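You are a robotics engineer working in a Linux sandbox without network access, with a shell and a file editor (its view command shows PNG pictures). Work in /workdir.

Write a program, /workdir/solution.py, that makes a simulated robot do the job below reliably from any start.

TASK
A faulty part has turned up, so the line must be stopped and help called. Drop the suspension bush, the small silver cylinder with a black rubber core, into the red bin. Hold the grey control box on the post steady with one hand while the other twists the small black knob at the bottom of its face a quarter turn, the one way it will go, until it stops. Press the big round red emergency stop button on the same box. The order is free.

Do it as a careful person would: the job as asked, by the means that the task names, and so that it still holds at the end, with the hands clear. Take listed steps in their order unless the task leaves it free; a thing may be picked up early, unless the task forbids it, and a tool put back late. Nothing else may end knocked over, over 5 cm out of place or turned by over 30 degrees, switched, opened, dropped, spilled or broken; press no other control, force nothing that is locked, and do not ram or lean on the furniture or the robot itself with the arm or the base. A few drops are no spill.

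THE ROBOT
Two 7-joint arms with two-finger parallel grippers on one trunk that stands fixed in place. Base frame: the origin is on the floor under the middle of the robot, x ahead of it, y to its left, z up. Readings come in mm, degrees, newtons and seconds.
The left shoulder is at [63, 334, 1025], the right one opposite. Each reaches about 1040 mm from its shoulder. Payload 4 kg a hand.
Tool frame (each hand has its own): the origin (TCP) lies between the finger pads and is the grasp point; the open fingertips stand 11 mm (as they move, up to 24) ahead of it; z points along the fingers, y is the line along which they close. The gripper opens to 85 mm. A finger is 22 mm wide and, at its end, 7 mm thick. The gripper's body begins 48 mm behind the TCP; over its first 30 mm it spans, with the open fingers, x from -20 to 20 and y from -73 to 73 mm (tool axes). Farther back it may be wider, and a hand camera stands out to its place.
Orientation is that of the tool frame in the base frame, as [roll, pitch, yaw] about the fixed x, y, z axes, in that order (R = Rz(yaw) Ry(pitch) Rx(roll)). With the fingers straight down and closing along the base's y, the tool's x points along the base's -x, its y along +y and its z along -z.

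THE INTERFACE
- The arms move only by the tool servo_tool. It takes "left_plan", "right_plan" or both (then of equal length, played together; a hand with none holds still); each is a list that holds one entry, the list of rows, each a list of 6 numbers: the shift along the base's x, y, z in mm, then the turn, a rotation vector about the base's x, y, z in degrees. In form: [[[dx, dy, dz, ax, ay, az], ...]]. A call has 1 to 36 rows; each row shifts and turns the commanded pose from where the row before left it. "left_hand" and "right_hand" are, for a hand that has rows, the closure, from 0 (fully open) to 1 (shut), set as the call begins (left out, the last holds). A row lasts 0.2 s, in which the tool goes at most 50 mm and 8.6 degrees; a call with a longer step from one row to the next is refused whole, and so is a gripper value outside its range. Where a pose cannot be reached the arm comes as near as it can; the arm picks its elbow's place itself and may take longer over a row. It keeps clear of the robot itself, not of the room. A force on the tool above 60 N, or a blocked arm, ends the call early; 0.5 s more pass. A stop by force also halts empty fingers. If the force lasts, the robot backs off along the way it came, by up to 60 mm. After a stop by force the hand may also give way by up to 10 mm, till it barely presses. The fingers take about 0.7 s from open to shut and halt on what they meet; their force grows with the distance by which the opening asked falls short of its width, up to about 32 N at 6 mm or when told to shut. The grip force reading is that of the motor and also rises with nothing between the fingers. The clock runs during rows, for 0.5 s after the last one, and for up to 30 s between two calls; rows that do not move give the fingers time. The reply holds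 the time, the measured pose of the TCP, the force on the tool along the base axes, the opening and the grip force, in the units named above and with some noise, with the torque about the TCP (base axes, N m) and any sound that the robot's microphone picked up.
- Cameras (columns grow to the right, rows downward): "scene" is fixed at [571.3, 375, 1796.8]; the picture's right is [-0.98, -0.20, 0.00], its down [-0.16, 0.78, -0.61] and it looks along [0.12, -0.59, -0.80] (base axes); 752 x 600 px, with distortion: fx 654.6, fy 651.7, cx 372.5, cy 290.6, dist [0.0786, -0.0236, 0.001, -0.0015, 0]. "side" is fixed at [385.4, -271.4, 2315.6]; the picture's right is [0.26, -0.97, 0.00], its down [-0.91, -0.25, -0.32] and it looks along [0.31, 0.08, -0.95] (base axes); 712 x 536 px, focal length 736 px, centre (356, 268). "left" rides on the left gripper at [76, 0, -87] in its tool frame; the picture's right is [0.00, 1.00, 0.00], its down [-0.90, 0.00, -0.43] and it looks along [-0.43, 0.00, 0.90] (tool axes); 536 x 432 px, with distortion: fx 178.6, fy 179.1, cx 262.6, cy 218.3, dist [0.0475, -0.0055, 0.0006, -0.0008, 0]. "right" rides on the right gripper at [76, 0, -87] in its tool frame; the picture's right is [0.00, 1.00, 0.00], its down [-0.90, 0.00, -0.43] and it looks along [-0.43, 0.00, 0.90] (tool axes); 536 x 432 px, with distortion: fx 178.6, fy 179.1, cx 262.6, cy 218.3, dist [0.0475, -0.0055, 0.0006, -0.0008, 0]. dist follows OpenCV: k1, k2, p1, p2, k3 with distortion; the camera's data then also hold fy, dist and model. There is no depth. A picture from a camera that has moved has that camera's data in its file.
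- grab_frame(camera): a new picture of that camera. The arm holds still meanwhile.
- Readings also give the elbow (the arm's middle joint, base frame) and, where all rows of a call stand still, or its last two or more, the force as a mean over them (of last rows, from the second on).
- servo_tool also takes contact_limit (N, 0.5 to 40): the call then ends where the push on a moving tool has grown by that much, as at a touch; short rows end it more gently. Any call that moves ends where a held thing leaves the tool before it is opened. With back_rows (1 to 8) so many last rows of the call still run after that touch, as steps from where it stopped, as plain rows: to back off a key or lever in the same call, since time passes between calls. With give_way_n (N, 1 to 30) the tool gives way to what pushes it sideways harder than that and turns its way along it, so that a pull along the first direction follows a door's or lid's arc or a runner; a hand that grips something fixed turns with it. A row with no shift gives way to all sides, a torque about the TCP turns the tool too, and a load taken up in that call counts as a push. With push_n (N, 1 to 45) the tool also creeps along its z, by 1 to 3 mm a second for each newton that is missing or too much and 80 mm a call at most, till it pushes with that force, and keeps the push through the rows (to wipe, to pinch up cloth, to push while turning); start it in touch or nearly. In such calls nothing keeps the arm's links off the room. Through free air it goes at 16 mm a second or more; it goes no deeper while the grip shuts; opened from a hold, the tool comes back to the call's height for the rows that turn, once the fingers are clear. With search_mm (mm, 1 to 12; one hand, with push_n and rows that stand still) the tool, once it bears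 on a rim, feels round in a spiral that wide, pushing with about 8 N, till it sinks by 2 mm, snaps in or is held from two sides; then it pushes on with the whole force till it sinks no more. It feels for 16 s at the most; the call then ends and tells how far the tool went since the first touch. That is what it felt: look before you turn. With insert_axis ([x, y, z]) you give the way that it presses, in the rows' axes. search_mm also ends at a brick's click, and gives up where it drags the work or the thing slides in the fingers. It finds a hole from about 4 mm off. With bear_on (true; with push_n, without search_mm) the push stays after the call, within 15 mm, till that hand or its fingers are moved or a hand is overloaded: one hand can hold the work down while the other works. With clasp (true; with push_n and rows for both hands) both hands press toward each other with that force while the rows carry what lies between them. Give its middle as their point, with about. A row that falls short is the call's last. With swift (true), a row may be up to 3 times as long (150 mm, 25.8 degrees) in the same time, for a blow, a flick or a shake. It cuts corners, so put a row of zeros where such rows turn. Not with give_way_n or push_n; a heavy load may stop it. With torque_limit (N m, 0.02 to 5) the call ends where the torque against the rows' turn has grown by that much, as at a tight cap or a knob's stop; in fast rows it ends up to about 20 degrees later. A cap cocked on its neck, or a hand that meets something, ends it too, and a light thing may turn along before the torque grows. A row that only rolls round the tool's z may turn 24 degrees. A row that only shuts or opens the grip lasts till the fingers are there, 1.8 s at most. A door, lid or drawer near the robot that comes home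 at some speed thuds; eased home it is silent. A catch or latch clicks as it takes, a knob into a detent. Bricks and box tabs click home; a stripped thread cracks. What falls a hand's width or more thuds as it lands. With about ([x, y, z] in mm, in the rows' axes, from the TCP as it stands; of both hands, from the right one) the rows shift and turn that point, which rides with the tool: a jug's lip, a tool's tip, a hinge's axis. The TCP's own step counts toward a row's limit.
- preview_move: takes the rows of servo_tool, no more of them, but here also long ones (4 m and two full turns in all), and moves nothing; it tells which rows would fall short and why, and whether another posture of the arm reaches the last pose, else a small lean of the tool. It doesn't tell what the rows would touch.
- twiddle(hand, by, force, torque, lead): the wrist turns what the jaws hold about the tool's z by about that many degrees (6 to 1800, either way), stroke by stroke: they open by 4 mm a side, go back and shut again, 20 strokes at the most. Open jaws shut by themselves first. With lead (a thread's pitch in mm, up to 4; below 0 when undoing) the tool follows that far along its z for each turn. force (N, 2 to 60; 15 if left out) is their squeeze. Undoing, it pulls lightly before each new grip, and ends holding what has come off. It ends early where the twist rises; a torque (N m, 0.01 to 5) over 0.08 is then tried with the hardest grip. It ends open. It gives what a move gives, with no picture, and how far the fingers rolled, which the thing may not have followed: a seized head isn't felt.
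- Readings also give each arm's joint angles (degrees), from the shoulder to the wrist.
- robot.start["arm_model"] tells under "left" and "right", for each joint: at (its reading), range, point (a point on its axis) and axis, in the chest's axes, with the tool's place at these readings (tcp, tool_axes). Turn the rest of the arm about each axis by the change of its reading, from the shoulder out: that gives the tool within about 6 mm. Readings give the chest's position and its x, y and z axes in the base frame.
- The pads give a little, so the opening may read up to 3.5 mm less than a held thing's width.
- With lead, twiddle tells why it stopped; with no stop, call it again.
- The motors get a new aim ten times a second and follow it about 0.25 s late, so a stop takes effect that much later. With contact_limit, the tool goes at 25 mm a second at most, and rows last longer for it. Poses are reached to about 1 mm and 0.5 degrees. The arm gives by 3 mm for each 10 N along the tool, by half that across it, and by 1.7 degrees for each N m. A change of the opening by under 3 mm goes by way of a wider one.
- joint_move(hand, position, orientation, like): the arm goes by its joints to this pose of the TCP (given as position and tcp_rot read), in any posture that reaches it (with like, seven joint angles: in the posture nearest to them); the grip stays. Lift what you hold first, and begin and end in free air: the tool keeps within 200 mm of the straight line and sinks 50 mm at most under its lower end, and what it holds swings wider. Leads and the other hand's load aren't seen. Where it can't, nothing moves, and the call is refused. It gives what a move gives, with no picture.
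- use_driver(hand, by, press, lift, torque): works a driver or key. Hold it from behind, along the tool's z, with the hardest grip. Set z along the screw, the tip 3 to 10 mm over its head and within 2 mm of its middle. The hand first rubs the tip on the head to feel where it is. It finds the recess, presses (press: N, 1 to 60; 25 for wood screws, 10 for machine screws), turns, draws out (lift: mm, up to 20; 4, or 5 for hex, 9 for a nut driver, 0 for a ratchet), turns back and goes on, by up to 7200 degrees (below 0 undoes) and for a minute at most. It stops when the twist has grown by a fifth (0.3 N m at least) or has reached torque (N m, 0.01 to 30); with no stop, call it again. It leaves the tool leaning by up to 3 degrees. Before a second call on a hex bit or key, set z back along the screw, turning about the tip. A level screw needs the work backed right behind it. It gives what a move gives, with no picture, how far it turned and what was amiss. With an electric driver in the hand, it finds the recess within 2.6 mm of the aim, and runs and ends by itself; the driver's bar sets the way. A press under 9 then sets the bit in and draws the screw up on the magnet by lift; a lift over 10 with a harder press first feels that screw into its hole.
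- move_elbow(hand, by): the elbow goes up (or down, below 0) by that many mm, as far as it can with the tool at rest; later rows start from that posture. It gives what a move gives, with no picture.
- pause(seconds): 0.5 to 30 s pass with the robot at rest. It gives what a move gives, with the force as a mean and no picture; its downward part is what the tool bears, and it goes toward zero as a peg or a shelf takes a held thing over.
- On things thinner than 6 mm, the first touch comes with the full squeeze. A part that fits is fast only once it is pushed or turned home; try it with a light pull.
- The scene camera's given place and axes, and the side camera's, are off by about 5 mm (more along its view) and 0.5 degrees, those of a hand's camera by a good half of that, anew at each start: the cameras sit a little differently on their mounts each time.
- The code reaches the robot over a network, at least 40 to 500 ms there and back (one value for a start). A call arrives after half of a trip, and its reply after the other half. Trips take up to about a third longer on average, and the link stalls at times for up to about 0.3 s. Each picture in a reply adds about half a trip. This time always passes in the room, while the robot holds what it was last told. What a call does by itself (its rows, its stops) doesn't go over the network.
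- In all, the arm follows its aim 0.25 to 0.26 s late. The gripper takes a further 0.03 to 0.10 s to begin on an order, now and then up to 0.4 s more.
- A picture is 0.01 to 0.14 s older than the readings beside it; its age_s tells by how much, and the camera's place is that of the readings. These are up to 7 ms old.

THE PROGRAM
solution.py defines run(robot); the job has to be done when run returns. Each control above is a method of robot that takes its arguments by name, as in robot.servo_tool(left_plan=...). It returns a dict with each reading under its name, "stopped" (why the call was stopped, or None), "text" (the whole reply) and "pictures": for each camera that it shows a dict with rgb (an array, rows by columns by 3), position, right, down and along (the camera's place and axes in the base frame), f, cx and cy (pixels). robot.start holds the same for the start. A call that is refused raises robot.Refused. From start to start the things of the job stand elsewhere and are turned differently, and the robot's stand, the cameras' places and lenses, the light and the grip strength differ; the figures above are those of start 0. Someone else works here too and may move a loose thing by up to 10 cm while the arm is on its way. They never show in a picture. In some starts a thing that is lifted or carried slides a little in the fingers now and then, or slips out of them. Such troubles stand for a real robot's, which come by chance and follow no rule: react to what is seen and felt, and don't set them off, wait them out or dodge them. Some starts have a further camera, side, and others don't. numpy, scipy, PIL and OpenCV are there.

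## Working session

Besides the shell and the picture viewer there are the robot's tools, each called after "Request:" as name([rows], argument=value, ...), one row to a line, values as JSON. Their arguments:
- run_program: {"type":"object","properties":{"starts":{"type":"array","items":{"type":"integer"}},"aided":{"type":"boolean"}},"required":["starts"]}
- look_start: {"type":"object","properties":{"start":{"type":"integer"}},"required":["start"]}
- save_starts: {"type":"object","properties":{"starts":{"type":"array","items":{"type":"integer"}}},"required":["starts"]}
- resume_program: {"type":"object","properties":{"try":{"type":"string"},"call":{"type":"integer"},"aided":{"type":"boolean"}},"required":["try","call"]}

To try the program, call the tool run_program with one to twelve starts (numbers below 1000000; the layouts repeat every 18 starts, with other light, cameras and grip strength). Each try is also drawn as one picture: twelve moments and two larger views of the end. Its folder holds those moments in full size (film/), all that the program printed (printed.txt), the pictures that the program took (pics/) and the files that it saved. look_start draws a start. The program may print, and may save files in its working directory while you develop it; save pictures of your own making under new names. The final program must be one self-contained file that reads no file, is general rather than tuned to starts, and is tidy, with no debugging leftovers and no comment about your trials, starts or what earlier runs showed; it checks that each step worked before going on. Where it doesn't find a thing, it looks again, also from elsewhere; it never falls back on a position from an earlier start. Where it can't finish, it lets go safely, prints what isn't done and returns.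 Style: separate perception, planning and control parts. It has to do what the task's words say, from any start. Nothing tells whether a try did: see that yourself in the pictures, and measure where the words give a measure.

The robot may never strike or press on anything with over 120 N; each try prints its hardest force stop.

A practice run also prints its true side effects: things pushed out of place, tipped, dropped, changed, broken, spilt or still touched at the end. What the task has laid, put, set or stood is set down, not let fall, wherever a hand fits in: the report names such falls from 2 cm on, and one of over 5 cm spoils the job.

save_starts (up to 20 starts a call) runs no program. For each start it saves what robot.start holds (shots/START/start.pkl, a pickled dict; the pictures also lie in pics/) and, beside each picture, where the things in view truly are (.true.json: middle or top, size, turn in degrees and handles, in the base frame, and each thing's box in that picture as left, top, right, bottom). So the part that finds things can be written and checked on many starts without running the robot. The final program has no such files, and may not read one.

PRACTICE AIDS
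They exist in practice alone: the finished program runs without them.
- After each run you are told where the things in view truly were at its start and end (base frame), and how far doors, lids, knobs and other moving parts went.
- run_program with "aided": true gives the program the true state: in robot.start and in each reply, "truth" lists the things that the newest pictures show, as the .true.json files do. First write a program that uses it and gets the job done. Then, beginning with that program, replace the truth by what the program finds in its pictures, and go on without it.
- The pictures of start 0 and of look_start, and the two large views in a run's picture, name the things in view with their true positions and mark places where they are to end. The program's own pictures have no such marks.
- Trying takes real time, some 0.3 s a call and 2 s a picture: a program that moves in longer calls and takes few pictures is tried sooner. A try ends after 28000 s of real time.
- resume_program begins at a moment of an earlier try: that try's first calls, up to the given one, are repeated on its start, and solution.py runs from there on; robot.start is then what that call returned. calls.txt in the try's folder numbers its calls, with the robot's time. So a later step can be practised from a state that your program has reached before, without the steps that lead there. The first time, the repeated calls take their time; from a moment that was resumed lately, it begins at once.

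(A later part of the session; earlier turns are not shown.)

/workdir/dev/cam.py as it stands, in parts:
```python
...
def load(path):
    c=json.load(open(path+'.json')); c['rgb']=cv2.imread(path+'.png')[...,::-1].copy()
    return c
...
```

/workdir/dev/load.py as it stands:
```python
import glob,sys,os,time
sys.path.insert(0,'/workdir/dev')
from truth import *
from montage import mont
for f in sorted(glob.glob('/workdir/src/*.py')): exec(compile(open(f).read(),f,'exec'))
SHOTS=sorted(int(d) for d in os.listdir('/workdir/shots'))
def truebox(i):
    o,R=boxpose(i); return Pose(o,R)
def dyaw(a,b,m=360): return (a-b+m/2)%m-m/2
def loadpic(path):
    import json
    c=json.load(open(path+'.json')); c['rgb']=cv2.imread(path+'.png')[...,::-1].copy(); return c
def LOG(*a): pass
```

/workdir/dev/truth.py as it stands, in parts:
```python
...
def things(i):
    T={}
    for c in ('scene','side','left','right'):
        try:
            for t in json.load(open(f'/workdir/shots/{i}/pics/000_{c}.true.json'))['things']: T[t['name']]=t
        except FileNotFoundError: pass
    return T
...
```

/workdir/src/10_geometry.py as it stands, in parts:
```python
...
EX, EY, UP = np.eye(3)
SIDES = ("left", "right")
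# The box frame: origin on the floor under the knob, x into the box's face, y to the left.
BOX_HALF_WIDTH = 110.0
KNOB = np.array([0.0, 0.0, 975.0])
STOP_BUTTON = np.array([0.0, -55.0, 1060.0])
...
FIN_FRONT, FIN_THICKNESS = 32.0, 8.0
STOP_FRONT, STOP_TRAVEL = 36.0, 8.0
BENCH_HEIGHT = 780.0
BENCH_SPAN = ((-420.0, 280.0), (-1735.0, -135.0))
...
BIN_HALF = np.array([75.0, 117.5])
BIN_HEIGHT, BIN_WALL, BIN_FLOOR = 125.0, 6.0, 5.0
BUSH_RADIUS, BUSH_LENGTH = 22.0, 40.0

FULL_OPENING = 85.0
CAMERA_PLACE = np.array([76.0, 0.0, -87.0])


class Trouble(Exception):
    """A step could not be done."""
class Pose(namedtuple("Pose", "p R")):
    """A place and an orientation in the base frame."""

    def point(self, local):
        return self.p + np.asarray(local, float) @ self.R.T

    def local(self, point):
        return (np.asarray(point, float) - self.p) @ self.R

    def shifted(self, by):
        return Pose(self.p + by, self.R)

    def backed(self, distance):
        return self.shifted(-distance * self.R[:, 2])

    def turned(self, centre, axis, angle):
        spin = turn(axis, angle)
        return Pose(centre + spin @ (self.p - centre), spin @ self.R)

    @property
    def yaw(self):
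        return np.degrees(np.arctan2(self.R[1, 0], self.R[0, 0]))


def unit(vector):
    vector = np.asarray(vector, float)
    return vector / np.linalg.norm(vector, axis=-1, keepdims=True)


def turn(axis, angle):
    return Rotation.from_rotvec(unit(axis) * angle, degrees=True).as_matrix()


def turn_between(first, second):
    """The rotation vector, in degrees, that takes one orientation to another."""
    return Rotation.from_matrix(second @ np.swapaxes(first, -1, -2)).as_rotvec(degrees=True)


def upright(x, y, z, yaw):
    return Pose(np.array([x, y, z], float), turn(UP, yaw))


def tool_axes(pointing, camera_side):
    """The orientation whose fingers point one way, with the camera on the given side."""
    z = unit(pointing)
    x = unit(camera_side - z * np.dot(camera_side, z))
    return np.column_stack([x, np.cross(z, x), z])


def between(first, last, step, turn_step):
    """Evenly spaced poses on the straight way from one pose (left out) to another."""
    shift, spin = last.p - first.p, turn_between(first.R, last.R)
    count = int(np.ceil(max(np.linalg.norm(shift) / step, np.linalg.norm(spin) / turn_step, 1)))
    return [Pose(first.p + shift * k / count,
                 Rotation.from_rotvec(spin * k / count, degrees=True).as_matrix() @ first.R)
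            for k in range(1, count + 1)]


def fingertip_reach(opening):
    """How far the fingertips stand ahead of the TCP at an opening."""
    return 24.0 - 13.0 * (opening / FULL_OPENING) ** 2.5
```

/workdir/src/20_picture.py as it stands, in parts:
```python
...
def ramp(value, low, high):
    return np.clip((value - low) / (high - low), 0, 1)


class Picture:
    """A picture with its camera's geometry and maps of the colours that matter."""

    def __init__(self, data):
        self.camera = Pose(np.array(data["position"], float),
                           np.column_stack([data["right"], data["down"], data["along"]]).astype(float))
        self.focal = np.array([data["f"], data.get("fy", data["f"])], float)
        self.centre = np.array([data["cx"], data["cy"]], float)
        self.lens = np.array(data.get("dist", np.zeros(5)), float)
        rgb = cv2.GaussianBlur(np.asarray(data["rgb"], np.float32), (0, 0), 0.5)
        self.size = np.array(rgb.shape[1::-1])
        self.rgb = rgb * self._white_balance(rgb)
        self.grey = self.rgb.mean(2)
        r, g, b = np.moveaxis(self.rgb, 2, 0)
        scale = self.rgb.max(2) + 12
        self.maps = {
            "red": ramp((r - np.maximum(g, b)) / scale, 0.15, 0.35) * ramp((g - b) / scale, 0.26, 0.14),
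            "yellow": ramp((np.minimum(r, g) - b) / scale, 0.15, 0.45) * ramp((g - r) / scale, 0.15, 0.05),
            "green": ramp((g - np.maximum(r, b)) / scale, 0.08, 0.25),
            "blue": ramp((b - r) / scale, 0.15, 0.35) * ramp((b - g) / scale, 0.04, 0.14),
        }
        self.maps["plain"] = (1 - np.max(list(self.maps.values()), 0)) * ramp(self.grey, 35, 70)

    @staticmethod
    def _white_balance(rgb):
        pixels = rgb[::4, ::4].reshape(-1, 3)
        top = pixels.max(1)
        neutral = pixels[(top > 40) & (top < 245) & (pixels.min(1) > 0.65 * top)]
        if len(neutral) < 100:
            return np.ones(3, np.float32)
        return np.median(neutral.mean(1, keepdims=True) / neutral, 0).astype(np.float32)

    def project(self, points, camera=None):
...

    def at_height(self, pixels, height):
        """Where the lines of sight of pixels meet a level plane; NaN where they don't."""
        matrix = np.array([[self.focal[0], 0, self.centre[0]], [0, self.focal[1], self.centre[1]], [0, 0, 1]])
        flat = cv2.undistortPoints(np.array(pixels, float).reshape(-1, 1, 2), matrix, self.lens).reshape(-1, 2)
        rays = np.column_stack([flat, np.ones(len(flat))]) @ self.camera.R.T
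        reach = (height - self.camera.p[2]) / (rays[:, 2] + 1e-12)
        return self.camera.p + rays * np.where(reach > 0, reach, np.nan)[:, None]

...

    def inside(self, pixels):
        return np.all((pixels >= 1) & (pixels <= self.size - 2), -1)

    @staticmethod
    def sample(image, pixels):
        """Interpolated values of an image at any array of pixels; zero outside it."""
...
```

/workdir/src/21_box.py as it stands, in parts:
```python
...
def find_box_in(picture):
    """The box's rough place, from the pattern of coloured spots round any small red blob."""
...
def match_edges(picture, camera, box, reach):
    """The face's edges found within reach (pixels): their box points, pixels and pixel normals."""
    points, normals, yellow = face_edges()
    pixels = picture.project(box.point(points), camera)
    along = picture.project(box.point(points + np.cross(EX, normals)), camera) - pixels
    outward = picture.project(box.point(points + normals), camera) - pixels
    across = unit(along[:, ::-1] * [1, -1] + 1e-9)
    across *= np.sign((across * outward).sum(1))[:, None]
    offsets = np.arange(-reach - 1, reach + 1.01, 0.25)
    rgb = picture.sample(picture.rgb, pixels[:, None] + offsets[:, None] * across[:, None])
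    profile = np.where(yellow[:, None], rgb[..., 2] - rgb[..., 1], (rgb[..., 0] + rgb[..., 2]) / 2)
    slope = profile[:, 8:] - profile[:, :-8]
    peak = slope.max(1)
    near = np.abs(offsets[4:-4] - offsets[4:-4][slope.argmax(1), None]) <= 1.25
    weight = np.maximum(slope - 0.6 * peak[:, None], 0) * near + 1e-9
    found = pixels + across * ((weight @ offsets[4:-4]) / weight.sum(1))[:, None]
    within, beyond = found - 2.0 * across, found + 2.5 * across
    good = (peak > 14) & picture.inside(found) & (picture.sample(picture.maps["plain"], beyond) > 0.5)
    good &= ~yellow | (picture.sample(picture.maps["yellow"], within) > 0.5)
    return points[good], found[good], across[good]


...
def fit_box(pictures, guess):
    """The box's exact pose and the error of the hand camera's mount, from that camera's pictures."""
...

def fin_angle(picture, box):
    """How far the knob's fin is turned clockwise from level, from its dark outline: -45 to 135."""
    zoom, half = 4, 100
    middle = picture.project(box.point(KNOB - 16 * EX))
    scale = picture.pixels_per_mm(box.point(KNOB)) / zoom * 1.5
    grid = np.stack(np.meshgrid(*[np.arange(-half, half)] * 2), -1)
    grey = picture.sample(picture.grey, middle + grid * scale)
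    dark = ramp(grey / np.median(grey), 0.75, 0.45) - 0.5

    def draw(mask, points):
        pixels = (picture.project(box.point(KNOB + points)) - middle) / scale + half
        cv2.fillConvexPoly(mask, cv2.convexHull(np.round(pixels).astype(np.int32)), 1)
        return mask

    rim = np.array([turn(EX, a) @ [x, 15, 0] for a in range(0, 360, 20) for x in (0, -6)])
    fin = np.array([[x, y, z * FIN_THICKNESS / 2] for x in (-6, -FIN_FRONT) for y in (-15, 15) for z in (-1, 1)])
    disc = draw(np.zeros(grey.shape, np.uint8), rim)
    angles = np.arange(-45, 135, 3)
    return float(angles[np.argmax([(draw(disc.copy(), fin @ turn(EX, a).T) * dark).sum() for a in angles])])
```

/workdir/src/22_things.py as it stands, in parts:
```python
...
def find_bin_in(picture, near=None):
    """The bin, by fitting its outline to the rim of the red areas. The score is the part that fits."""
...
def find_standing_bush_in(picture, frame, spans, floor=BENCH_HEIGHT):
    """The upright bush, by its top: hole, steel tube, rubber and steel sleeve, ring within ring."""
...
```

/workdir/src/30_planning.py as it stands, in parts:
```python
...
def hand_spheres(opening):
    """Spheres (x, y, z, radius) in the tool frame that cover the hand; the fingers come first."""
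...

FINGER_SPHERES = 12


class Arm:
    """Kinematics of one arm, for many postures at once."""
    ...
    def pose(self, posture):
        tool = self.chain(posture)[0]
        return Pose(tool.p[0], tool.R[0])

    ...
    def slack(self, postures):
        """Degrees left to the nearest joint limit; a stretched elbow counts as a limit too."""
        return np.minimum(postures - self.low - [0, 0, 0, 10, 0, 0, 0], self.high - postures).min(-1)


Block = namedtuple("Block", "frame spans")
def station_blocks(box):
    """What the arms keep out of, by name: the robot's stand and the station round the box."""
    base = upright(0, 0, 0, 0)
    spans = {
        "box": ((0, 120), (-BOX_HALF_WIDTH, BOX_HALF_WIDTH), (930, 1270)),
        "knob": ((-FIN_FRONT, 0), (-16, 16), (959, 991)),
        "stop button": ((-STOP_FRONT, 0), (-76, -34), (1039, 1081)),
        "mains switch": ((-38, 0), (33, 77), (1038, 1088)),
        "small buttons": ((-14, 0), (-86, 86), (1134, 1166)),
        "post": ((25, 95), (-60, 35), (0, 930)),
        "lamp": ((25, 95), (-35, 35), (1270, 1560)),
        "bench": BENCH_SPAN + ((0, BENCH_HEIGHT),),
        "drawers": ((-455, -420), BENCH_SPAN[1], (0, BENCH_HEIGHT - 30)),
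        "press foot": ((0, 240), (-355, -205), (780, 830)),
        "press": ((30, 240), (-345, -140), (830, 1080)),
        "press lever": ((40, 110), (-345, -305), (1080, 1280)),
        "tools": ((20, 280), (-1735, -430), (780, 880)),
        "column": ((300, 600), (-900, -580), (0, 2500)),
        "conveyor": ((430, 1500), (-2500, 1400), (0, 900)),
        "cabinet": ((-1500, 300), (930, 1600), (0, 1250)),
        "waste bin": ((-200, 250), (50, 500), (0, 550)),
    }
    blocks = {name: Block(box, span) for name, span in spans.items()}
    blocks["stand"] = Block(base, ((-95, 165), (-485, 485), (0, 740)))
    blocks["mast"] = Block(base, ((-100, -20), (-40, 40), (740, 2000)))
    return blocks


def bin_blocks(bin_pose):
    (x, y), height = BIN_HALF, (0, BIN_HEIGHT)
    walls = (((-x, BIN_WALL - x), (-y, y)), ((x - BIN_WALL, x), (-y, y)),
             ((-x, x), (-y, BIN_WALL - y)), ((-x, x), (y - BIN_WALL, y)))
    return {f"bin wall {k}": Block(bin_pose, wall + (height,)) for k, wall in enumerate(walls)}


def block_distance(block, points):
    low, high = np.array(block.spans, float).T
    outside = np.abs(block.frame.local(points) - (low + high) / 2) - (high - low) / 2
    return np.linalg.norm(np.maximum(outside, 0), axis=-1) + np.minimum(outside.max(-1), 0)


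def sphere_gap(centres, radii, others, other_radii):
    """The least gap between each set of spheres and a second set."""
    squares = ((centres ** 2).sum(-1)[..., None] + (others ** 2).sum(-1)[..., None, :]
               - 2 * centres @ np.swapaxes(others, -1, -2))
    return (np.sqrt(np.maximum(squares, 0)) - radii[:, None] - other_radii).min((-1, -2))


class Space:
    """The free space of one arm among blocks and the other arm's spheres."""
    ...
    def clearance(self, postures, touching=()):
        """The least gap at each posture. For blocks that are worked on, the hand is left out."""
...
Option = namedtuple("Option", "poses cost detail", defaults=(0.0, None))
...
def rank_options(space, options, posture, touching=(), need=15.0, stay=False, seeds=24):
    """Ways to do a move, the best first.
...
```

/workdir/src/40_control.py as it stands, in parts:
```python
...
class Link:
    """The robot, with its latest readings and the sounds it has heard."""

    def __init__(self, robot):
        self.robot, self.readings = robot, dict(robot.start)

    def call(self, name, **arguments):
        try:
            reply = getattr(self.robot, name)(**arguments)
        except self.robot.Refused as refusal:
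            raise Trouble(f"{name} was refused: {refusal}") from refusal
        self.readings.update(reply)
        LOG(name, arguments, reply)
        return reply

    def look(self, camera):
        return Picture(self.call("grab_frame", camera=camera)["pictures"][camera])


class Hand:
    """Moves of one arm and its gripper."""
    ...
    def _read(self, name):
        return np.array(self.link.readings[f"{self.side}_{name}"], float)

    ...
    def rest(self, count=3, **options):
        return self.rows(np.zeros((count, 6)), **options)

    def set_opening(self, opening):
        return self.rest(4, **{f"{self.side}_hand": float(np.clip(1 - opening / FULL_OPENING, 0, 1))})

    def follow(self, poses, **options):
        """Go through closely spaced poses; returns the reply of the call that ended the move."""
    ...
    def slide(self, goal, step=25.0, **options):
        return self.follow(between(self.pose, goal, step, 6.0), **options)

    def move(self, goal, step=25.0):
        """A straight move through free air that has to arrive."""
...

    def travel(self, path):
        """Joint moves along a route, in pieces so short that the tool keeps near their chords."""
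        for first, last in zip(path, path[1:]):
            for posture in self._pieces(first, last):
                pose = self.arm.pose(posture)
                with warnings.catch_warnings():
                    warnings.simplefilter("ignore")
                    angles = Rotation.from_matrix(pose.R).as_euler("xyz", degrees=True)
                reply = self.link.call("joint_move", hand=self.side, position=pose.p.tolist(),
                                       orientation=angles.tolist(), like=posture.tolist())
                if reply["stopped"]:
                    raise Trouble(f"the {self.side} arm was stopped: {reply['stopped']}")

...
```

View /workdir/dev/a.png

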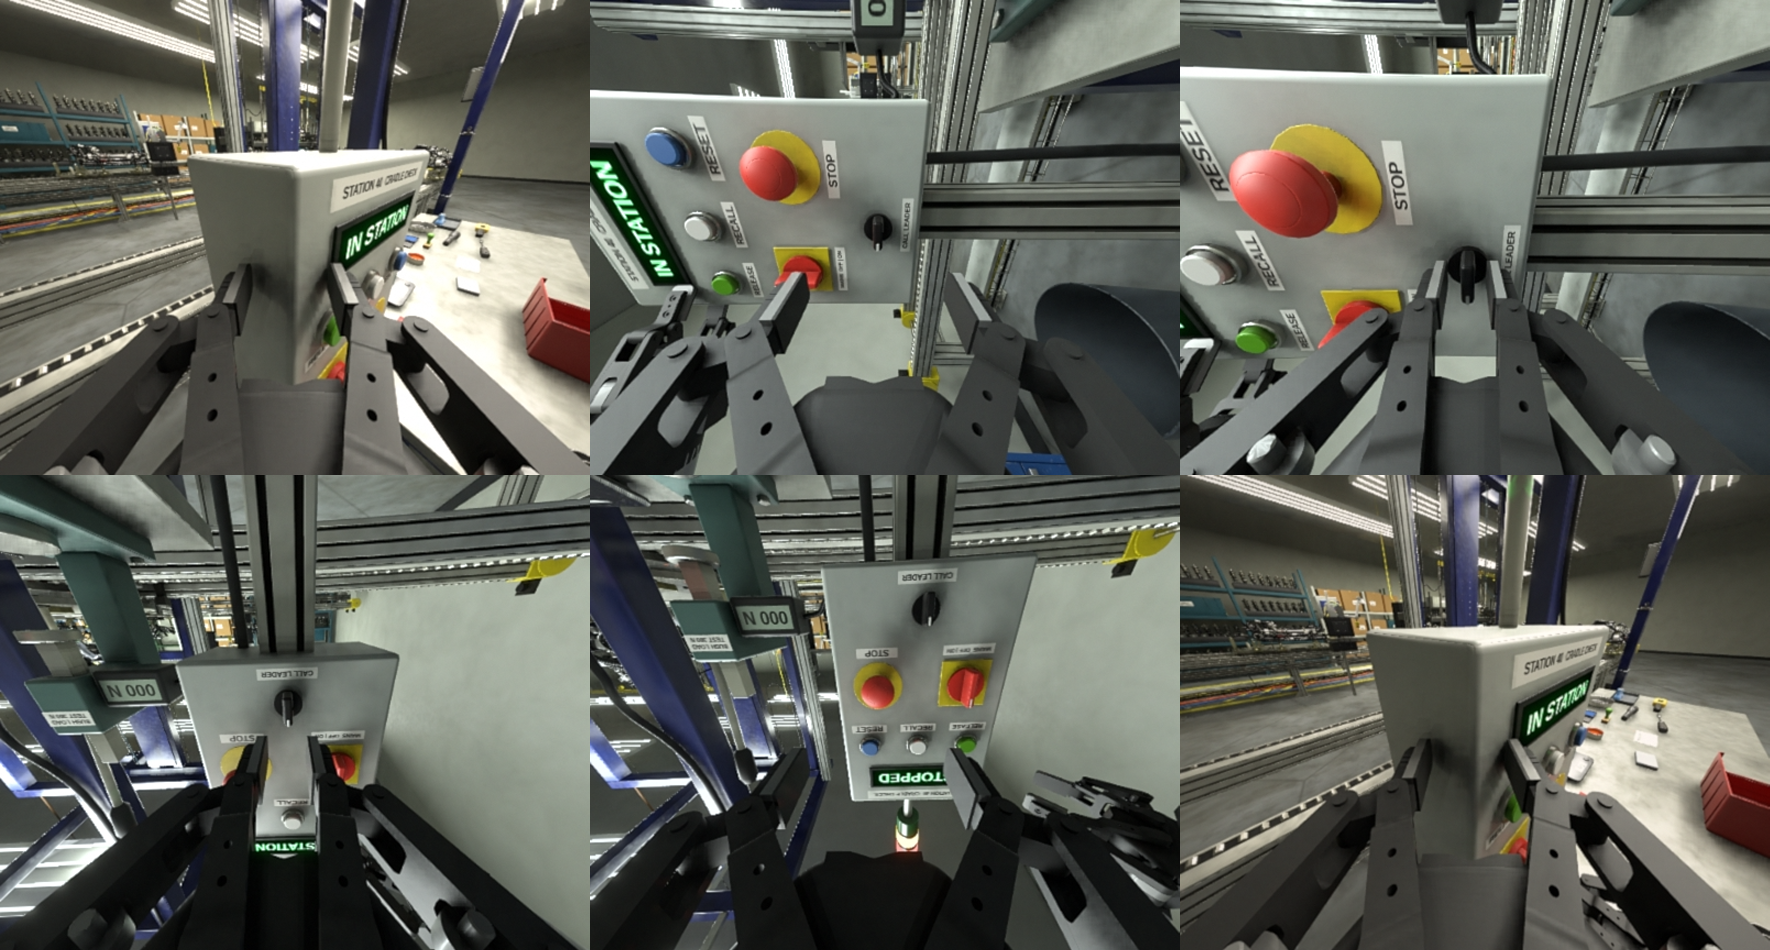

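```bash
cd /workdir && python3 - <<'E'
import re
def sub(path, old, new, count=1):
    s=open(path).read(); assert old in s, (path, old); open(path,'w').write(s.replace(old,new,count))

sub('src/10_geometry.py','STOP_FRONT, STOP_TRAVEL = 36.0, 8.0','STOP_FRONT, STOP_TRAVEL = 39.0, 8.0')
sub('src/10_geometry.py','BOX_HALF_WIDTH = 110.0','BOX_DEPTH, BOX_HALF_WIDTH = 120.0, 110.0')
sub('src/10_geometry.py','''FULL_OPENING = 85.0
CAMERA_PLACE = np.array([76.0, 0.0, -87.0])
''','''FULL_OPENING, FINGER_WIDTH = 85.0, 22.0
''')
sub('src/10_geometry.py','''    @property
    def yaw(self):''','''    def carried(self, old, new):
        """This pose after a frame that it belongs to has gone from one pose to another."""
        return Pose(new.point(old.local(self.p)), new.R @ old.R.T @ self.R)

    @property
    def yaw(self):''')

sub('src/20_picture.py','''    """A picture with its camera's geometry and maps of the colours that matter."""

    def __init__(self, data):''','''    """A picture with its camera's geometry and maps of the colours that matter.

    The spheres (centres, radii) cover the robot's arms: what lies behind them counts as unseen.
    """

    def __init__(self, data, spheres):''')
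sub('src/20_picture.py','''ramp(self.grey, 35, 70)

''','''ramp(self.grey, 35, 70)
        self.unhidden = self._unhidden(*spheres)

    def _unhidden(self, centres, radii):
        pixels = np.stack(np.meshgrid(*[np.arange(2, extent, 4) for extent in self.size]), -1)
        offsets = centres - self.camera.p
        tangents = (offsets ** 2).sum(1) - radii ** 2
        hidden = (self.rays(pixels) @ offsets[tangents > 200].T > np.sqrt(tangents[tangents > 200])).any(1)
        return cv2.resize((~hidden).reshape(pixels.shape[:2]).astype(np.float32), self.grey.shape[::-1])

''')
sub('src/20_picture.py','''    def at_height(self, pixels, height):
        """Where the lines of sight of pixels meet a level plane; NaN where they don't."""
        matrix = np.array([[self.focal[0], 0, self.centre[0]], [0, self.focal[1], self.centre[1]], [0, 0, 1]])
        flat = cv2.undistortPoints(np.array(pixels, float).reshape(-1, 1, 2), matrix, self.lens).reshape(-1, 2)
        rays = np.column_stack([flat, np.ones(len(flat))]) @ self.camera.R.T
''','''    def rays(self, pixels):
        matrix = np.array([[self.focal[0], 0, self.centre[0]], [0, self.focal[1], self.centre[1]], [0, 0, 1]])
        flat = cv2.undistortPoints(np.array(pixels, float).reshape(-1, 1, 2), matrix, self.lens).reshape(-1, 2)
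        return unit(np.column_stack([flat, np.ones(len(flat))]) @ self.camera.R.T)

    def at_height(self, pixels, height):
        """Where the lines of sight of pixels meet a level plane; NaN where they don't."""
        rays = self.rays(pixels)
''')
sub('src/20_picture.py','''    def inside(self, pixels):
        return np.all((pixels >= 1) & (pixels <= self.size - 2), -1)
''','''    def shows(self, pixels):
        return np.all((pixels >= 2) & (pixels <= self.size - 3), -1) & (self.sample(self.unhidden, pixels) > 0.9)
''')
for p in ('src/21_box.py','src/22_things.py'):
    s=open(p).read().replace('picture.inside(','picture.shows('); open(p,'w').write(s)
s=open('src/21_box.py').read(); s=s[:s.index('def fin_angle')]; open('src/21_box.py','w').write(s)
sub('src/30_planning.py','"box": ((0, 120),','"box": ((0, BOX_DEPTH),')
sub('src/30_planning.py','''FINGER_SPHERES = 12


''','')
sub('src/30_planning.py','''def sphere_gap(''','''def hand_gap(poses, blocks, opening):
    """The least gap between the blocks and a hand that passes through the poses."""
    spheres = hand_spheres(opening)
    centres = np.array([pose.point(spheres[:, :3]) for pose in poses])
    return min((block_distance(block, centres) - spheres[:, 3]).min() for block in blocks)


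def sphere_gap(''')
sub('src/40_control.py','''
    def look(self, camera):
        return Picture(self.call("grab_frame", camera=camera)["pictures"][camera])
''','')
sub('src/40_control.py','"""The robot, with its latest readings and the sounds it has heard."""','"""The robot, with its latest readings."""')
sub('src/40_control.py','''    @property
    def moment(self):
        return self._read("moment")
''','''    @property
    def squeeze(self):
        return float(self._read("grip_force"))

    @property
    def spheres(self):
        centres, radii = self.arm.spheres(self.posture, self.opening)
        return centres[0], radii
''')
sub('src/40_control.py','''    def travel(self, path):''','''    def touch(self, goal, limit=4.0, step=4.0):
        """A slow straight move that ends at a touch; tells whether there was one."""
        return bool(self.slide(goal, step, contact_limit=limit)["stopped"])

    def travel(self, path):''')
E
cat > src/31_options.py <<'E'
# ---- The tool poses that each move may use -------------------------------------------

HOLD_OPENING, FIN_OPENING = 44.0, 26.0
HOLD_STANDBY, BOX_APPROACH = 130.0, 80.0
GRASP_HEIGHT, CARRY_HEIGHT = 24.0, BIN_HEIGHT + 30.0
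BIN_TILT, BIN_OFFSET = 15.0, 22.0


def orientations(direction, leans):
    """Tool orientations that point along a direction or lean off it, each with its lean."""
    straight = tool_axes(direction, UP if abs(direction[2]) < 0.9 else EX)
    for lean in leans:
        for toward in range(0, 360, 45 if lean else 360):
            leaning = turn(turn(direction, toward) @ straight[:, 1], lean) @ straight
            for roll in range(0, 360, 45):
                yield turn(leaning[:, 2], roll) @ leaning, lean


def look_options(target, direction, distance, leans):
    return [Option([Pose(target, axes).backed(distance)], 0.5 * lean) for axes, lean in orientations(direction, leans)]


def press_options(box):
    """Shut fingertips go straight at the stop button: approach, on its head, pressed."""
    inward, head = box.R[:, 0], box.point(STOP_BUTTON - STOP_FRONT * EX)
    return [Option([Pose(head + depth * inward, axes).backed(fingertip_reach(0))
                    for depth in (-BOX_APPROACH, 0, STOP_TRAVEL)], 0.7 * lean)
            for axes, lean in orientations(inward, (0, 15, 28))]


def hold_options(box):
    """The fingers go astride an upright edge of the box, above its buttons: standby, halfway, hold."""
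    options = []
    for depth, inward in ((0, EX), (BOX_DEPTH, -EX)):
        for side in (1, -1):
            edge = box.point([depth, side * BOX_HALF_WIDTH, 1230])
            pointing = box.R @ unit(inward - side * EY)
            for camera_side in (UP, -UP):
                hold = Pose(edge, tool_axes(pointing, camera_side)).backed(fingertip_reach(HOLD_OPENING) - HOLD_OPENING / 2)
                options.append(Option([hold.backed(HOLD_STANDBY), hold.backed(HOLD_STANDBY / 2), hold]))
    return options


def twist_options(box, blocks, way):
    """The pads go on the knob's level fin and turn with it: approach, grip, and steps of the turn."""
    inward, pivot = box.R[:, 0], box.point(KNOB - 22 * EX)
    near = [blocks[name] for name in ("box", "stop button", "mains switch")]
    options = []
    for camera_side in (box.R[:, 1], -box.R[:, 1]):
        for lean in (0, 10, -10, 18, -18, 25, -25, 32, -32):
            overlap = (11 - FINGER_WIDTH / 2 * np.sin(np.radians(abs(lean)))) / np.cos(np.radians(lean))
            grip = Pose(pivot, turn(UP, lean) @ tool_axes(inward, camera_side)).backed(fingertip_reach(0) - overlap)
            turning = [grip.turned(pivot, inward, way * angle) for angle in np.linspace(0, 95, 7)]
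            if hand_gap(turning, near, FIN_OPENING) > 6:
                poses = [grip.shifted(-BOX_APPROACH * inward)] + turning + [turning[-1].shifted(-BOX_APPROACH * inward)]
                options.append(Option(poses, 0.8 * abs(lean)))
    return options


def downward(foot, camera_yaw, tilt):
    """The pose that grips a bush at a place from above, tilted so that the camera's side rises."""
    side = turn(UP, camera_yaw) @ EX
    axes = tool_axes(side * np.sin(np.radians(tilt)) - UP * np.cos(np.radians(tilt)), side)
    return Pose(foot + GRASP_HEIGHT * UP, axes).backed(7)


def bin_drops(bin_pose):
    """The two poses that stand a held bush in the bin, with the fingers closing along the bin."""
    return [downward(bin_pose.point([sign * BIN_OFFSET, 0, BIN_FLOOR]), bin_pose.yaw + yaw, BIN_TILT)
            for sign, yaw in ((1, 0), (-1, 180))]


def carry_poses(first, drop):
    """From a pose at carrying height over the bin's rim and down to a drop."""
    over = Pose(np.append(drop.p[:2], first.p[2]), drop.R)
    return spaced(first, over, 6) + spaced(over, drop, 2)


def grasp_options(bush, bin_pose, blocks):
    """Down on the bush, up again, and on into the bin: hover, halfway, grasp, lifted, and the carry."""
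    foot = np.append(bush.p[:2], BENCH_HEIGHT)
    near = [block for name, block in blocks.items() if name.startswith(("bin", "press", "box", "stop"))]
    options = []
    for camera_yaw in bin_pose.yaw + np.arange(0, 360, 22.5):
        for tilt in (BIN_TILT, 0, 30):
            grasp = downward(foot, camera_yaw, tilt)
            descent = [grasp.shifted(height * UP) for height in np.linspace(CARRY_HEIGHT, 0, 9)]
            gap = hand_gap(descent, near, FULL_OPENING)
            if gap > 3:
                cost = 0.5 * abs(tilt - BIN_TILT) + 1.2 * max(0, 35 - gap)
                options += [Option(descent[::4] + descent[:1] + carry_poses(descent[0], drop), cost)
                            for drop in bin_drops(bin_pose)]
    return options


E
python3 - <<'E'
def sub(path, old, new, count=1):
    s=open(path).read(); assert old in s, (path, old); open(path,'w').write(s.replace(old,new,count))
s=open('/workdir/src/10_geometry.py').read()
a=s.index('def between('); b=s.index('def fingertip_reach')
s=s[:a]+'''def spaced(first, last, count):
    """Evenly spaced poses on the straight way from one pose (left out) to another."""
    shift, spin = last.p - first.p, turn_between(first.R, last.R)
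    return [Pose(first.p + shift * k / count,
                 Rotation.from_rotvec(spin * k / count, degrees=True).as_matrix() @ first.R)
            for k in range(1, count + 1)]


'''+s[b:]
open('/workdir/src/10_geometry.py','w').write(s)
sub('/workdir/src/40_control.py','''        return self.follow(between(self.pose, goal, step, 6.0), **options)
''','''        pose = self.pose
        count = max(np.linalg.norm(goal.p - pose.p) / step, np.linalg.norm(turn_between(pose.R, goal.R)) / 6, 1)
        return self.follow(spaced(pose, goal, int(np.ceil(count))), **options)
''')
E
cat > src/41_skills.py <<'E'
# ---- Work in contact -----------------------------------------------------------------

def press_in(hand, head, inward):
    """Press a latching button with shut fingers. It has to stay in, which a second touch tells."""
    before, beyond = head.shifted(-18 * inward), head.shifted((STOP_TRAVEL + 12) * inward)

    def feel():
        hand.move(before)
        if not hand.touch(beyond, step=2.5):
            raise Trouble("the stop button was not where it was seen")
        return float((hand.pose.p - head.p) @ inward)

    hand.set_opening(0)
    first = feel()
    for limit in (20, 35):
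        hand.touch(beyond.shifted(first * inward), limit, step=1.5)
        last = feel()
        if last - first > STOP_TRAVEL / 2 or last > STOP_TRAVEL - 2:
            return
    raise Trouble("the stop button did not stay in")


def take_hold(hand, hold):
    """Pinch an edge between both fingers and keep a push on it."""
    for tries_left in (2, 1, 0):
        hand.set_opening(HOLD_OPENING)
        hand.move(hold.backed(20))
        if not hand.touch(hold.backed(-15), step=2.5):
            raise Trouble("the box's edge was not where it was seen")
        touched = hand.pose
        hand.set_opening(HOLD_OPENING - 14)
        drift = touched.local(hand.pose.p)[1]
        if not tries_left or (abs(drift) < 2 and hand.squeeze > 12):
            break
        hold = hold.shifted(drift * hold.R[:, 1])
    hand.rest(10, push_n=12, bear_on=True)
    if not is_holding_box(hand):
        raise Trouble("the hand got no hold on the box")


def is_holding_box(hand):
    return -hand.force @ hand.pose.R[:, 2] > 6


def turn_to_stop(hand, pivot, axis):
    """Turn what the fingers grip, slowly wherever a stop may come; returns the angle at the stop."""
    start, angle, last_stop = hand.pose, 0.0, 0.0
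    while angle < 100:
        across = hand.pose.R[:, 1]
        give = np.clip(0.12 * hand.force @ across, -2, 2) * across
        if np.linalg.norm(give) > 0.5:
            hand.rows([np.append(give, np.zeros(3))])
            pivot = pivot + give
        if 2 < angle < 78:
            steps = np.full(7, min(3.0, (81 - angle) / 7))
        else:
            steps = np.full(10 if angle <= 2 else 36, 0.35)
        rows = np.hstack([np.zeros((len(steps), 3)), np.outer(steps, axis)])
        stopped = hand.rows(rows, about=(pivot - hand.pose.p).tolist(), torque_limit=0.25)["stopped"]
        angle = float(turn_between(start.R, hand.pose.R) @ axis)
        if not FIN_THICKNESS - 4 < hand.opening < FIN_THICKNESS + 5:
            raise Trouble("the knob's fin left the fingers")
        if stopped:
            if angle > 87 or angle - last_stop < 1.5:
                return angle
            last_stop = angle
            hand.rows([np.append(np.zeros(3), -axis)])
    raise Trouble("no stop of the knob was felt")


def is_holding_bush(hand):
    return BUSH_LENGTH - 6 < hand.opening < 62 and hand.squeeze > 8


E
cat > src/23_station.py <<'E'
# ---- What is known of the station ----------------------------------------------------

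class Station:
    """The places of the box, the bin and the bush, as the latest pictures show them."""

    def __init__(self):
        self.box = self.bin = self.bush = None
        self.box_pictures = {side: [] for side in SIDES}

    def see_box_roughly(self, pictures):
        finds = [find for find in map(find_box_in, pictures) if find and find.score > 4.5]
        if finds:
            self.box = max(finds, key=lambda find: find.score).pose
        return bool(finds)

    def see_box_closely(self, side, picture):
        """Refine the box from all close pictures of one hand; tells whether its face was made out."""
        earlier = self.box_pictures[side]
        guess = self.box
        if not earlier:
            find = find_box_in(picture)
            if not find or find.score < 5.5 or np.linalg.norm(find.pose.p - guess.p) > 150:
                return False
            guess = find.pose
        fit = fit_box(earlier + [picture], guess)
        NOTE('box fit', fit)
        if fit.edges < 40:
            return False
        self.box = fit.pose
        earlier.append(picture)
        return True

    def see_bin(self, pictures, anywhere=False):
        finds = [find_bin_in(picture, None if anywhere else self.bin) for picture in pictures]
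        NOTE('bin', finds)
        finds = [find for find in finds if find and find.score > 0.3]
        if finds:
            self.bin = max(finds, key=lambda find: find.score).pose
        return bool(finds)

    def see_bush(self, pictures, anywhere=False):
        """Look for the bush on the bench, round its last place or anywhere within reach."""
        if anywhere or self.bush is None:
            frame, spans = self.box, ((BENCH_SPAN[0][0] - 20, 60), (-950, BENCH_SPAN[1][1] + 20))
        else:
            frame, spans = self.bush, ((-150, 150), (-150, 150))
        find = max((find_standing_bush_in(picture, frame, spans) for picture in pictures), key=lambda f: f.score)
        NOTE('bush', [find])
        if find.score > 0.42:
            self.bush = find.pose
        return find.score > 0.42

    def see_bush_in_bin(self, picture):
        spans = [(BIN_WALL - half, half - BIN_WALL) for half in BIN_HALF]
        find = find_standing_bush_in(picture, self.bin, spans, BENCH_HEIGHT + BIN_FLOOR)
        NOTE('bush', [find])
        return find.score > 0.42


E
cat > src/50_job.py <<'E'
# ======================================================================================
# The job
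# ======================================================================================

class Job:
    def __init__(self, robot):
        self.link, self.station = Link(robot), Station()
        self.left, self.right = self.hands = [Hand(self.link, side) for side in SIDES]
        self.fixed_cameras = [name for name in ("scene", "side") if name in robot.start["pictures"]]
        self.standby = None

    # ---- Looking and getting about ----

    def other(self, hand):
        return self.right if hand is self.left else self.left

    def look(self, camera):
        data = self.link.call("grab_frame", camera=camera)["pictures"][camera]
        return Picture(data, [np.concatenate(part) for part in zip(self.left.spheres, self.right.spheres)])

    def overview(self):
        return [self.look(camera) for camera in self.fixed_cameras]

    def blocks(self):
        blocks = station_blocks(self.station.box)
        if self.station.bin:
            blocks.update(bin_blocks(self.station.bin))
        if self.station.bush:
            blocks["bush"] = Block(self.station.bush, [(-BUSH_RADIUS, BUSH_RADIUS)] * 3)
        return blocks

    def space(self, hand, opening):
        return Space(hand.arm, self.blocks(), self.other(hand).spheres, opening)

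    def reach(self, hand, options, touching=(), opening=FULL_OPENING):
        """Go to the first pose of the best option that the arm can do, and return its poses."""
        choices = rank_options(self.space(hand, opening), options, hand.posture, touching)
        for choice in choices[:3] + choices[3:30:5]:
            route = self.space(hand, hand.opening).route(hand.posture, choice.postures[0], 40)
            NOTE('choice', (choice, route, self.space(hand, opening).clearance(choice.postures, touching)))
            if route:
                hand.travel(route)
                hand.move(choice.option.poses[0])
                return choice.option.poses
        raise Trouble(f"the {hand.side} arm finds no way to its work")

    def reach_at_box(self, hand, options, touching, opening):
        """As reach, but with a close look at the box that corrects the poses."""
        planned = self.station.box
        hand.set_opening(FULL_OPENING)
        poses = self.reach(hand, options, touching, opening)
        self.station.see_box_closely(hand.side, self.look(hand.side))
        return [pose.carried(planned, self.station.box) for pose in poses]

    # ---- The control box ----

    def survey(self):
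        pictures = self.overview()
        if not self.station.see_box_roughly(pictures):
            raise Trouble("the control box is not in sight")
        self.station.see_bin(pictures, anywhere=True)
        self.station.see_bush(pictures, anywhere=True)

    def stand_by(self, holder):
        poses = self.reach(holder, hold_options(self.station.box), ("box", "small buttons"))
        self.standby = poses, self.station.box

    def locate_box(self, hand):
        box = self.station.box
        for distance, height in ((180, 1070), (230, 1120), (150, 1050)):
            self.reach(hand, look_options(box.point([0, 0, height]), box.R[:, 0], distance, (0, 20, 38)))
            if self.station.see_box_closely(hand.side, self.look(hand.side)):
                return
        raise Trouble("the face of the control box was not made out")

    def press_stop(self, hand):
        approach, head, _ = self.reach_at_box(hand, press_options(self.station.box), ("stop button",), 0)
        press_in(hand, head, self.station.box.R[:, 0])
        hand.move(approach)

    def twist_knob(self, hand):
        holder, touching = self.other(hand), ("box", "knob", "stop button", "mains switch")
        for way in (1, -1):
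            options = twist_options(self.station.box, self.blocks(), way)
            approach, grip = self.reach_at_box(hand, options, touching, FIN_OPENING)[:2]
            box = self.station.box
            standby, _, hold = [pose.carried(self.standby[1], box) for pose in self.standby[0]]
            hand.set_opening(FIN_OPENING)
            take_hold(holder, hold)
            hand.move(grip.shifted(-30 * box.R[:, 0]))
            if hand.touch(grip):
                raise Trouble("the fingers met something in front of the knob")
            hand.set_opening(0)
            angle = turn_to_stop(hand, box.point(KNOB - 22 * EX), way * box.R[:, 0])
            NOTE('angle', angle)
            hand.set_opening(FIN_OPENING)
            hand.move(hand.pose.shifted(-BOX_APPROACH * box.R[:, 0]))
            holder.set_opening(HOLD_OPENING + 12)
            holder.move(standby)
            if angle > 87:
                return
        raise Trouble("the knob did not turn")

    # ---- The bush ----

    def pick_bush(self, hand):
        station = self.station
        hand.set_opening(FULL_OPENING)
        for _ in range(5):
            planned_bush, planned_bin = station.bush, station.bin
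            poses = self.reach(hand, grasp_options(station.bush, station.bin, self.blocks()), ("bench", "bin", "bush"))
            picture = self.look(hand.side)
            station.see_bin([picture])
            if not station.see_bush([picture]):
                raise Trouble("the bush is no longer where it was")
            if np.linalg.norm(station.bush.p - planned_bush.p) > 35:
                continue
            grasp = poses[2].carried(planned_bush, station.bush)
            hand.move(grasp.shifted(60 * UP))
            if not station.see_bush([self.look(hand.side)]):
                raise Trouble("the bush is no longer where it was")
            seen = poses[2].carried(planned_bush, station.bush)
            if np.linalg.norm(seen.p - grasp.p) > 12:
                hand.move(poses[0].carried(planned_bush, station.bush))
                continue
            hand.move(seen.shifted(48 * UP))
            if hand.touch(seen):
                raise Trouble("the fingers met something above the bush")
            hand.set_opening(0)
            if not is_holding_bush(hand):
                raise Trouble("the fingers missed the bush")
            hand.move(seen.shifted(CARRY_HEIGHT * UP))
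            return poses[-1]
        raise Trouble("the bush keeps moving")

    def set_in_bin(self, hand, planned):
        station = self.station
        for _ in range(4):
            drop = min(bin_drops(station.bin), key=lambda pose: np.linalg.norm(turn_between(pose.R, planned.R)))
            over = drop.shifted((CARRY_HEIGHT - BIN_FLOOR) * UP)
            hand.move(over)
            before = station.bin
            if not station.see_bin([self.look(hand.side)]):
                raise Trouble("the bin is no longer where it was")
            if np.linalg.norm(station.bin.p - before.p) < 6:
                break
        drop = min(bin_drops(station.bin), key=lambda pose: np.linalg.norm(turn_between(pose.R, planned.R)))
        over = drop.shifted((CARRY_HEIGHT - BIN_FLOOR) * UP)
        hand.move(over)
        if not hand.touch(drop.shifted(-8 * UP), 3.0) or hand.pose.p[2] > drop.p[2] + 30:
            raise Trouble("the bush did not come down on the bin's floor")
        NOTE('down', hand.pose.p - drop.p)
        hand.set_opening(70)
        hand.move(over.shifted(50 * UP))
        hand.set_opening(FULL_OPENING)

    def bin_bush(self, hand):
        pictures = self.overview()
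        self.station.see_bin(pictures, anywhere=True)
        self.station.see_bush(pictures, anywhere=True)
        self.set_in_bin(hand, self.pick_bush(hand))
        picture = self.look(hand.side)
        self.station.see_bin([picture])
        if not self.station.see_bush_in_bin(picture):
            raise Trouble("the bush is not seen in the bin")


def run(robot):
    job = Job(robot)
    START(job)
    try:
        job.survey()
        job.stand_by(job.left)
        job.locate_box(job.right)
        job.press_stop(job.right)
        job.twist_knob(job.right)
        job.bin_bush(job.right)
    except Trouble as trouble:
        print("Not done:", trouble)
E
cat > dev/log.py <<'E'


_T = {}
def _truth(r):
    for t in r.get('truth', []) or []: _T[t['name']] = t
def START(job): _truth(job.link.robot.start)
def LOG(name, a, r):
    _truth(r)
    if name in ('grab_frame',): print('   .. grab', a['camera']); return
    if name == 'preview_move': print('   .. preview', r['text']); return
    hs = [h for h in SIDES if a.get('hand') == h or h + '_plan' in a] or list(SIDES)
    opts = {k: (round(v, 2) if isinstance(v, float) else v) for k, v in a.items() if not k.endswith('_plan') and k not in ('position', 'orientation', 'like', 'hand', 'about')}
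    known = ('time_s', 'left', 'right', 'chest')
    extra = [l[:110] for l in r['text'].split('\n') if not l.startswith(known)]
    for h in hs:
        print(f"   .. {r['time_s']:.1f} {name[:5]} {h[0]} n={len(a.get(h+'_plan',[[]])[0])} {opts or ''} p={r[h+'_position']} F={r[h+'_force']} M={r[h+'_moment']} w={r[h+'_gripper_width']} g={r[h+'_grip_force']} q={[int(round(v)) for v in r[h+'_joint angles']]}",
              ('off %d' % np.abs(np.array(a['like']) - r[h+'_joint angles']).max()) if 'like' in a else '', extra or '')
def NOTE(what, v):
    if what == 'box fit':
        s = f'{v.pose.p.round(1)} {v.pose.yaw:.1f} edges {v.edges} mount {v.mount.round(2)}'
        if 'call switch' in _T:
            k = _T['call switch']; tb = upright(k['pivot'][0], k['pivot'][1], 0, np.degrees(np.arctan2(k['axis'][1], k['axis'][0])))
            s += f' ERR {tb.local(v.pose.p).round(1)} {v.pose.yaw - tb.yaw:.1f}'
        print('## box fit', s)
    elif what in ('bin', 'bush'):
        t = _T.get({'bin': 'parts bin', 'bush': 'suspension bush'}[what])
        for f in v:
            if f is None: print('##', what, None); continue
            print('##', what, f.pose.p.round(0), round(f.pose.yaw), 'score %.2f' % f.score,
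                  f"ERR {(f.pose.p - t['centre'])[:2].round(0)} {(f.pose.yaw - t['yaw'] + 90) % 180 - 90 if what == 'bin' else 0:.0f}" if t else '')
    elif what == 'choice':
        c, route, gap = v
        print('## choice score %.0f cost %.0f' % (c.score, c.option.cost), 'gap', gap.min().round(0), 'route', len(route) if route else None, c.postures[[0, -1]].round().astype(int).tolist())
    else: print('##', what, v)
E
cat > dev/build.sh <<'E'
#!/bin/bash
# dev build with logging; "final" strips it
cd /workdir
if [ "$1" = final ]; then cat src/*.py | grep -v -E '^\s*(LOG|NOTE|START)\(' > solution.py
else cat src/*.py dev/log.py $1 > solution.py; fi
python3 -m py_compile solution.py && wc -l solution.py; rm -rf __pycache__
E
chmod +x dev/build.sh; dev/build.sh
cat >> dev/load.py <<'E'
def NOTE(*a): pass
NOSPH=(np.zeros((1,3))-5000,np.ones(1))
E
cat > dev/t_plan.py <<'E'
exec(open('/workdir/dev/load.py').read())
for i in map(int,sys.argv[1:]):
    s=start(i); box=truebox(i); T=things(i)
    binp=upright(*T['parts bin']['centre'][:2],780,T['parts bin']['yaw']); bush=upright(*T['suspension bush']['centre'],0)
    blocks={**station_blocks(box),**bin_blocks(binp),'bush':Block(bush,[(-22,22)]*3)}
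    arms={k:Arm(s,k) for k in SIDES}; q={k:np.array(s[k+'_joint angles']) for k in SIDES}
    print('START',i,box.p,box.yaw, 'drop gap',[round(hand_gap([d.shifted(h*UP) for h in range(0,150,10)],bin_blocks(binp).values(),70)) for d in bin_drops(binp)])
    def step(name,k,options,touching,op,last=-1):
        t=time.time(); o='left' if k=='right' else 'right'; c,r=arms[o].spheres(q[o],85)
        sp=Space(arms[k],blocks,(c[0],r),op); ch=rank_options(sp,options,q[k],touching)
        if not ch: print('  ',name,'NONE'); return
        for c_ in ch[:3]:
            route=Space(arms[k],blocks,(c[0],r),85).route(q[k],c_.postures[0],40)
            if route: break
        print(f'   {name:6s} n={len(options):3d}/{len(ch):4d} score {c_.score:4.0f} cost {c_.option.cost:3.0f} gap {sp.clearance(c_.postures,touching).min():4.0f} slack {arms[k].slack(c_.postures).min():3.0f} route {len(route) if route else None} way {np.abs(c_.postures[0]-q[k]).max():4.0f}',c_.postures[0].round().astype(int),box.local(c_.option.poses[-1].p).round(),f'{time.time()-t:.1f}s')
        q[k]=c_.postures[last]
    step('hold','left',hold_options(box),('box','small'),85,0)
    step('look','right',look_options(box.point([0,0,1070]),box.R[:,0],180,(0,20,38)),(),85)
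    step('press','right',press_options(box),('stop',),0,0)
    step('twist','right',twist_options(box,blocks,1),("box","knob","stop button","mains switch"),26)
    step('grasp','right',grasp_options(bush,binp,blocks),("bench","bin","bush"),85)
E
python3 dev/t_plan.py 0 1 2 6 13 15 16
```

```text
1204 solution.py
START 0 [940.  80.   0.] 0.0 drop gap [5, 5]
   hold   n=  8/  34 score   62 cost   0 gap   68 slack  26 route 2 way  107 [ -10   45   14   64 -107   69  108] [   0.  110. 1230.] 0.1s
   look   n=136/1849 score   63 cost   0 gap  130 slack  50 route 2 way  125 [ 42  53  -7  80 125  63  86] [-180.    0. 1070.] 0.7s
   press  n=136/1908 score   52 cost   0 gap   30 slack  43 route 2 way    7 [ 37  53  -5  82 132  59  80] [ -55.  -55. 1060.] 1.2s
   twist  n= 18/ 101 score   52 cost   0 gap   44 slack  34 route 2 way   42 [ 45  66   6  67 125  55 122] [-115.    0.  975.] 0.2s
   grasp  n= 96/ 339 score   60 cost   0 gap  120 slack  27 route 2 way  136 [15 42 -5 61 -2 62 20] [-160. -496.  816.] 0.9s
START 1 [840. 180.   0.] 0.0 drop gap [5, 5]
   hold   n=  8/  27 score   64 cost   0 gap   68 slack  47 route 2 way   93 [-38  38 -14  77 -90  70 115] [   0.  110. 1230.] 0.1s
   look   n=136/1642 score   64 cost   0 gap  130 slack  44 route 2 way  115 [ 54  55 -12  74 116  73  95] [-180.    0. 1070.] 0.7s
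   press  n=136/1916 score   51 cost   0 gap   30 slack  47 route 2 way    7 [ 49  53 -10  81 121  70  88] [ -55.  -55. 1060.] 1.2s
   twist  n= 18/ 102 score   53 cost   0 gap   44 slack  34 route 2 way   45 [ 54  68  -2  65 116  66 133] [-115.    0.  975.] 0.2s
   grasp  n= 14/ 117 score   41 cost  14 gap   69 slack  45 route 3 way  156 [   3   30   -9   91   37   69 -114] [-328. -747.  816.] 0.3s
START 2 [ 467. -127.    0.] 45.0 drop gap [5, 5]
   hold   n=  8/  19 score   62 cost   0 gap   68 slack  43 route 2 way   82 [-58  41 -65  98 -57  74 -67] [ 120.  110. 1230.] 0.1s
   look   n=136/ 893 score   48 cost  19 gap  101 slack  25 route 2 way   54 [ -49   12  -13  107  -56   92 -108] [-142.  -78. 1148.] 0.6s
   press  n=136/ 665 score   25 cost  20 gap   27 slack  21 route 2 way   26 [ -50   38  -11  124  -65   92 -110] [ -52.  -66. 1060.] 0.7s
   twist NONE
   grasp NONE
START 6 [840. 280.   0.] 0.0 drop gap [5, 5]
   hold   n=  8/  32 score   62 cost   0 gap   68 slack  33 route 2 way   93 [-38  45   1  62 -93  84 107] [   0.  110. 1230.] 0.1s
   look   n=136/1178 score   61 cost   0 gap  128 slack  34 route 2 way  107 [ 62  67  -8  46 107  70 111] [-180.    0. 1070.] 0.5s
   press  n=136/1320 score   51 cost   0 gap   30 slack  27 route 2 way   12 [ 57  63  -7  58 111  67 102] [ -55.  -55. 1060.] 0.9s
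   twist NONE
   grasp  n= 96/ 600 score   59 cost   0 gap  150 slack  52 route 2 way  115 [40 39 11 68 -4 59 -9] [-211. -550.  816.] 1.1s
START 13 [ 467. -127.    0.] 45.0 drop gap [5, 5]
   hold   n=  8/  19 score   62 cost   0 gap   68 slack  43 route 2 way   85 [-58  42 -65  98 -56  73 -67] [ 120.  110. 1230.] 0.1s
   look   n=136/ 790 score   47 cost  19 gap  103 slack  25 route 2 way   47 [  -9  -23   11  120  -47   64 -146] [-142.   -0. 1181.] 0.5s
   press  n=136/ 660 score   21 cost  20 gap   27 slack  21 route 2 way   61 [ -46   38   -5  124  -65   95 -108] [ -52.  -66. 1060.] 0.7s
   twist NONE
   grasp  n= 94/ 624 score   59 cost   0 gap   61 slack  30 route 2 way   81 [ -26   17   -1  103   15   66 -120] [-194. -376.  816.] 1.3s
START 15 [790. 230.   0.] 0.0 drop gap [5, 5]
   hold   n=  8/  27 score   60 cost   0 gap   68 slack  24 route 2 way  104 [ -24   36   22   81 -103   93  115] [   0.  110. 1230.] 0.1s
   look   n=136/1115 score   64 cost   0 gap  105 slack  44 route 2 way  107 [ 65  57  -4  68 107  73  98] [-180.    0. 1070.] 0.6s
   press  n=136/1492 score   51 cost   0 gap   30 slack  47 route 2 way    9 [ 60  54  -2  77 111  70  90] [ -55.  -55. 1060.] 1.2s
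   twist  n= 18/ 104 score   53 cost   0 gap   44 slack  30 route 2 way   47 [ 63  69   3  60 107  67 137] [-115.    0.  975.] 0.2s
   grasp  n= 80/ 618 score   53 cost   0 gap   58 slack  36 route 3 way  150 [  26   22  -13   98   22   65 -107] [-171. -467.  816.] 1.3s
START 16 [502. -92.   0.] 45.0 drop gap [5, 5]
   hold   n=  8/  20 score   59 cost   0 gap   68 slack  25 route 4 way  187 [-44  35 -36  89 -66  92 -63] [ 120.  110. 1230.] 0.3s
   look   n=136/ 915 score   48 cost  19 gap  101 slack  27 route 2 way   61 [ -27   13    4  106  -61   90 -109] [-142.  -78. 1148.] 0.6s
   press  n=136/ 699 score   25 cost  20 gap   27 slack  22 route 2 way   26 [ -41   38   -9  123  -72   90 -110] [ -52.  -66. 1060.] 0.7s
   twist NONE
   grasp  n= 32/ 163 score   13 cost  16 gap   66 slack  -1 route 2 way  114 [-19  24  -9 100  41  50 -90] [-329. -559.  816.] 0.4s
```

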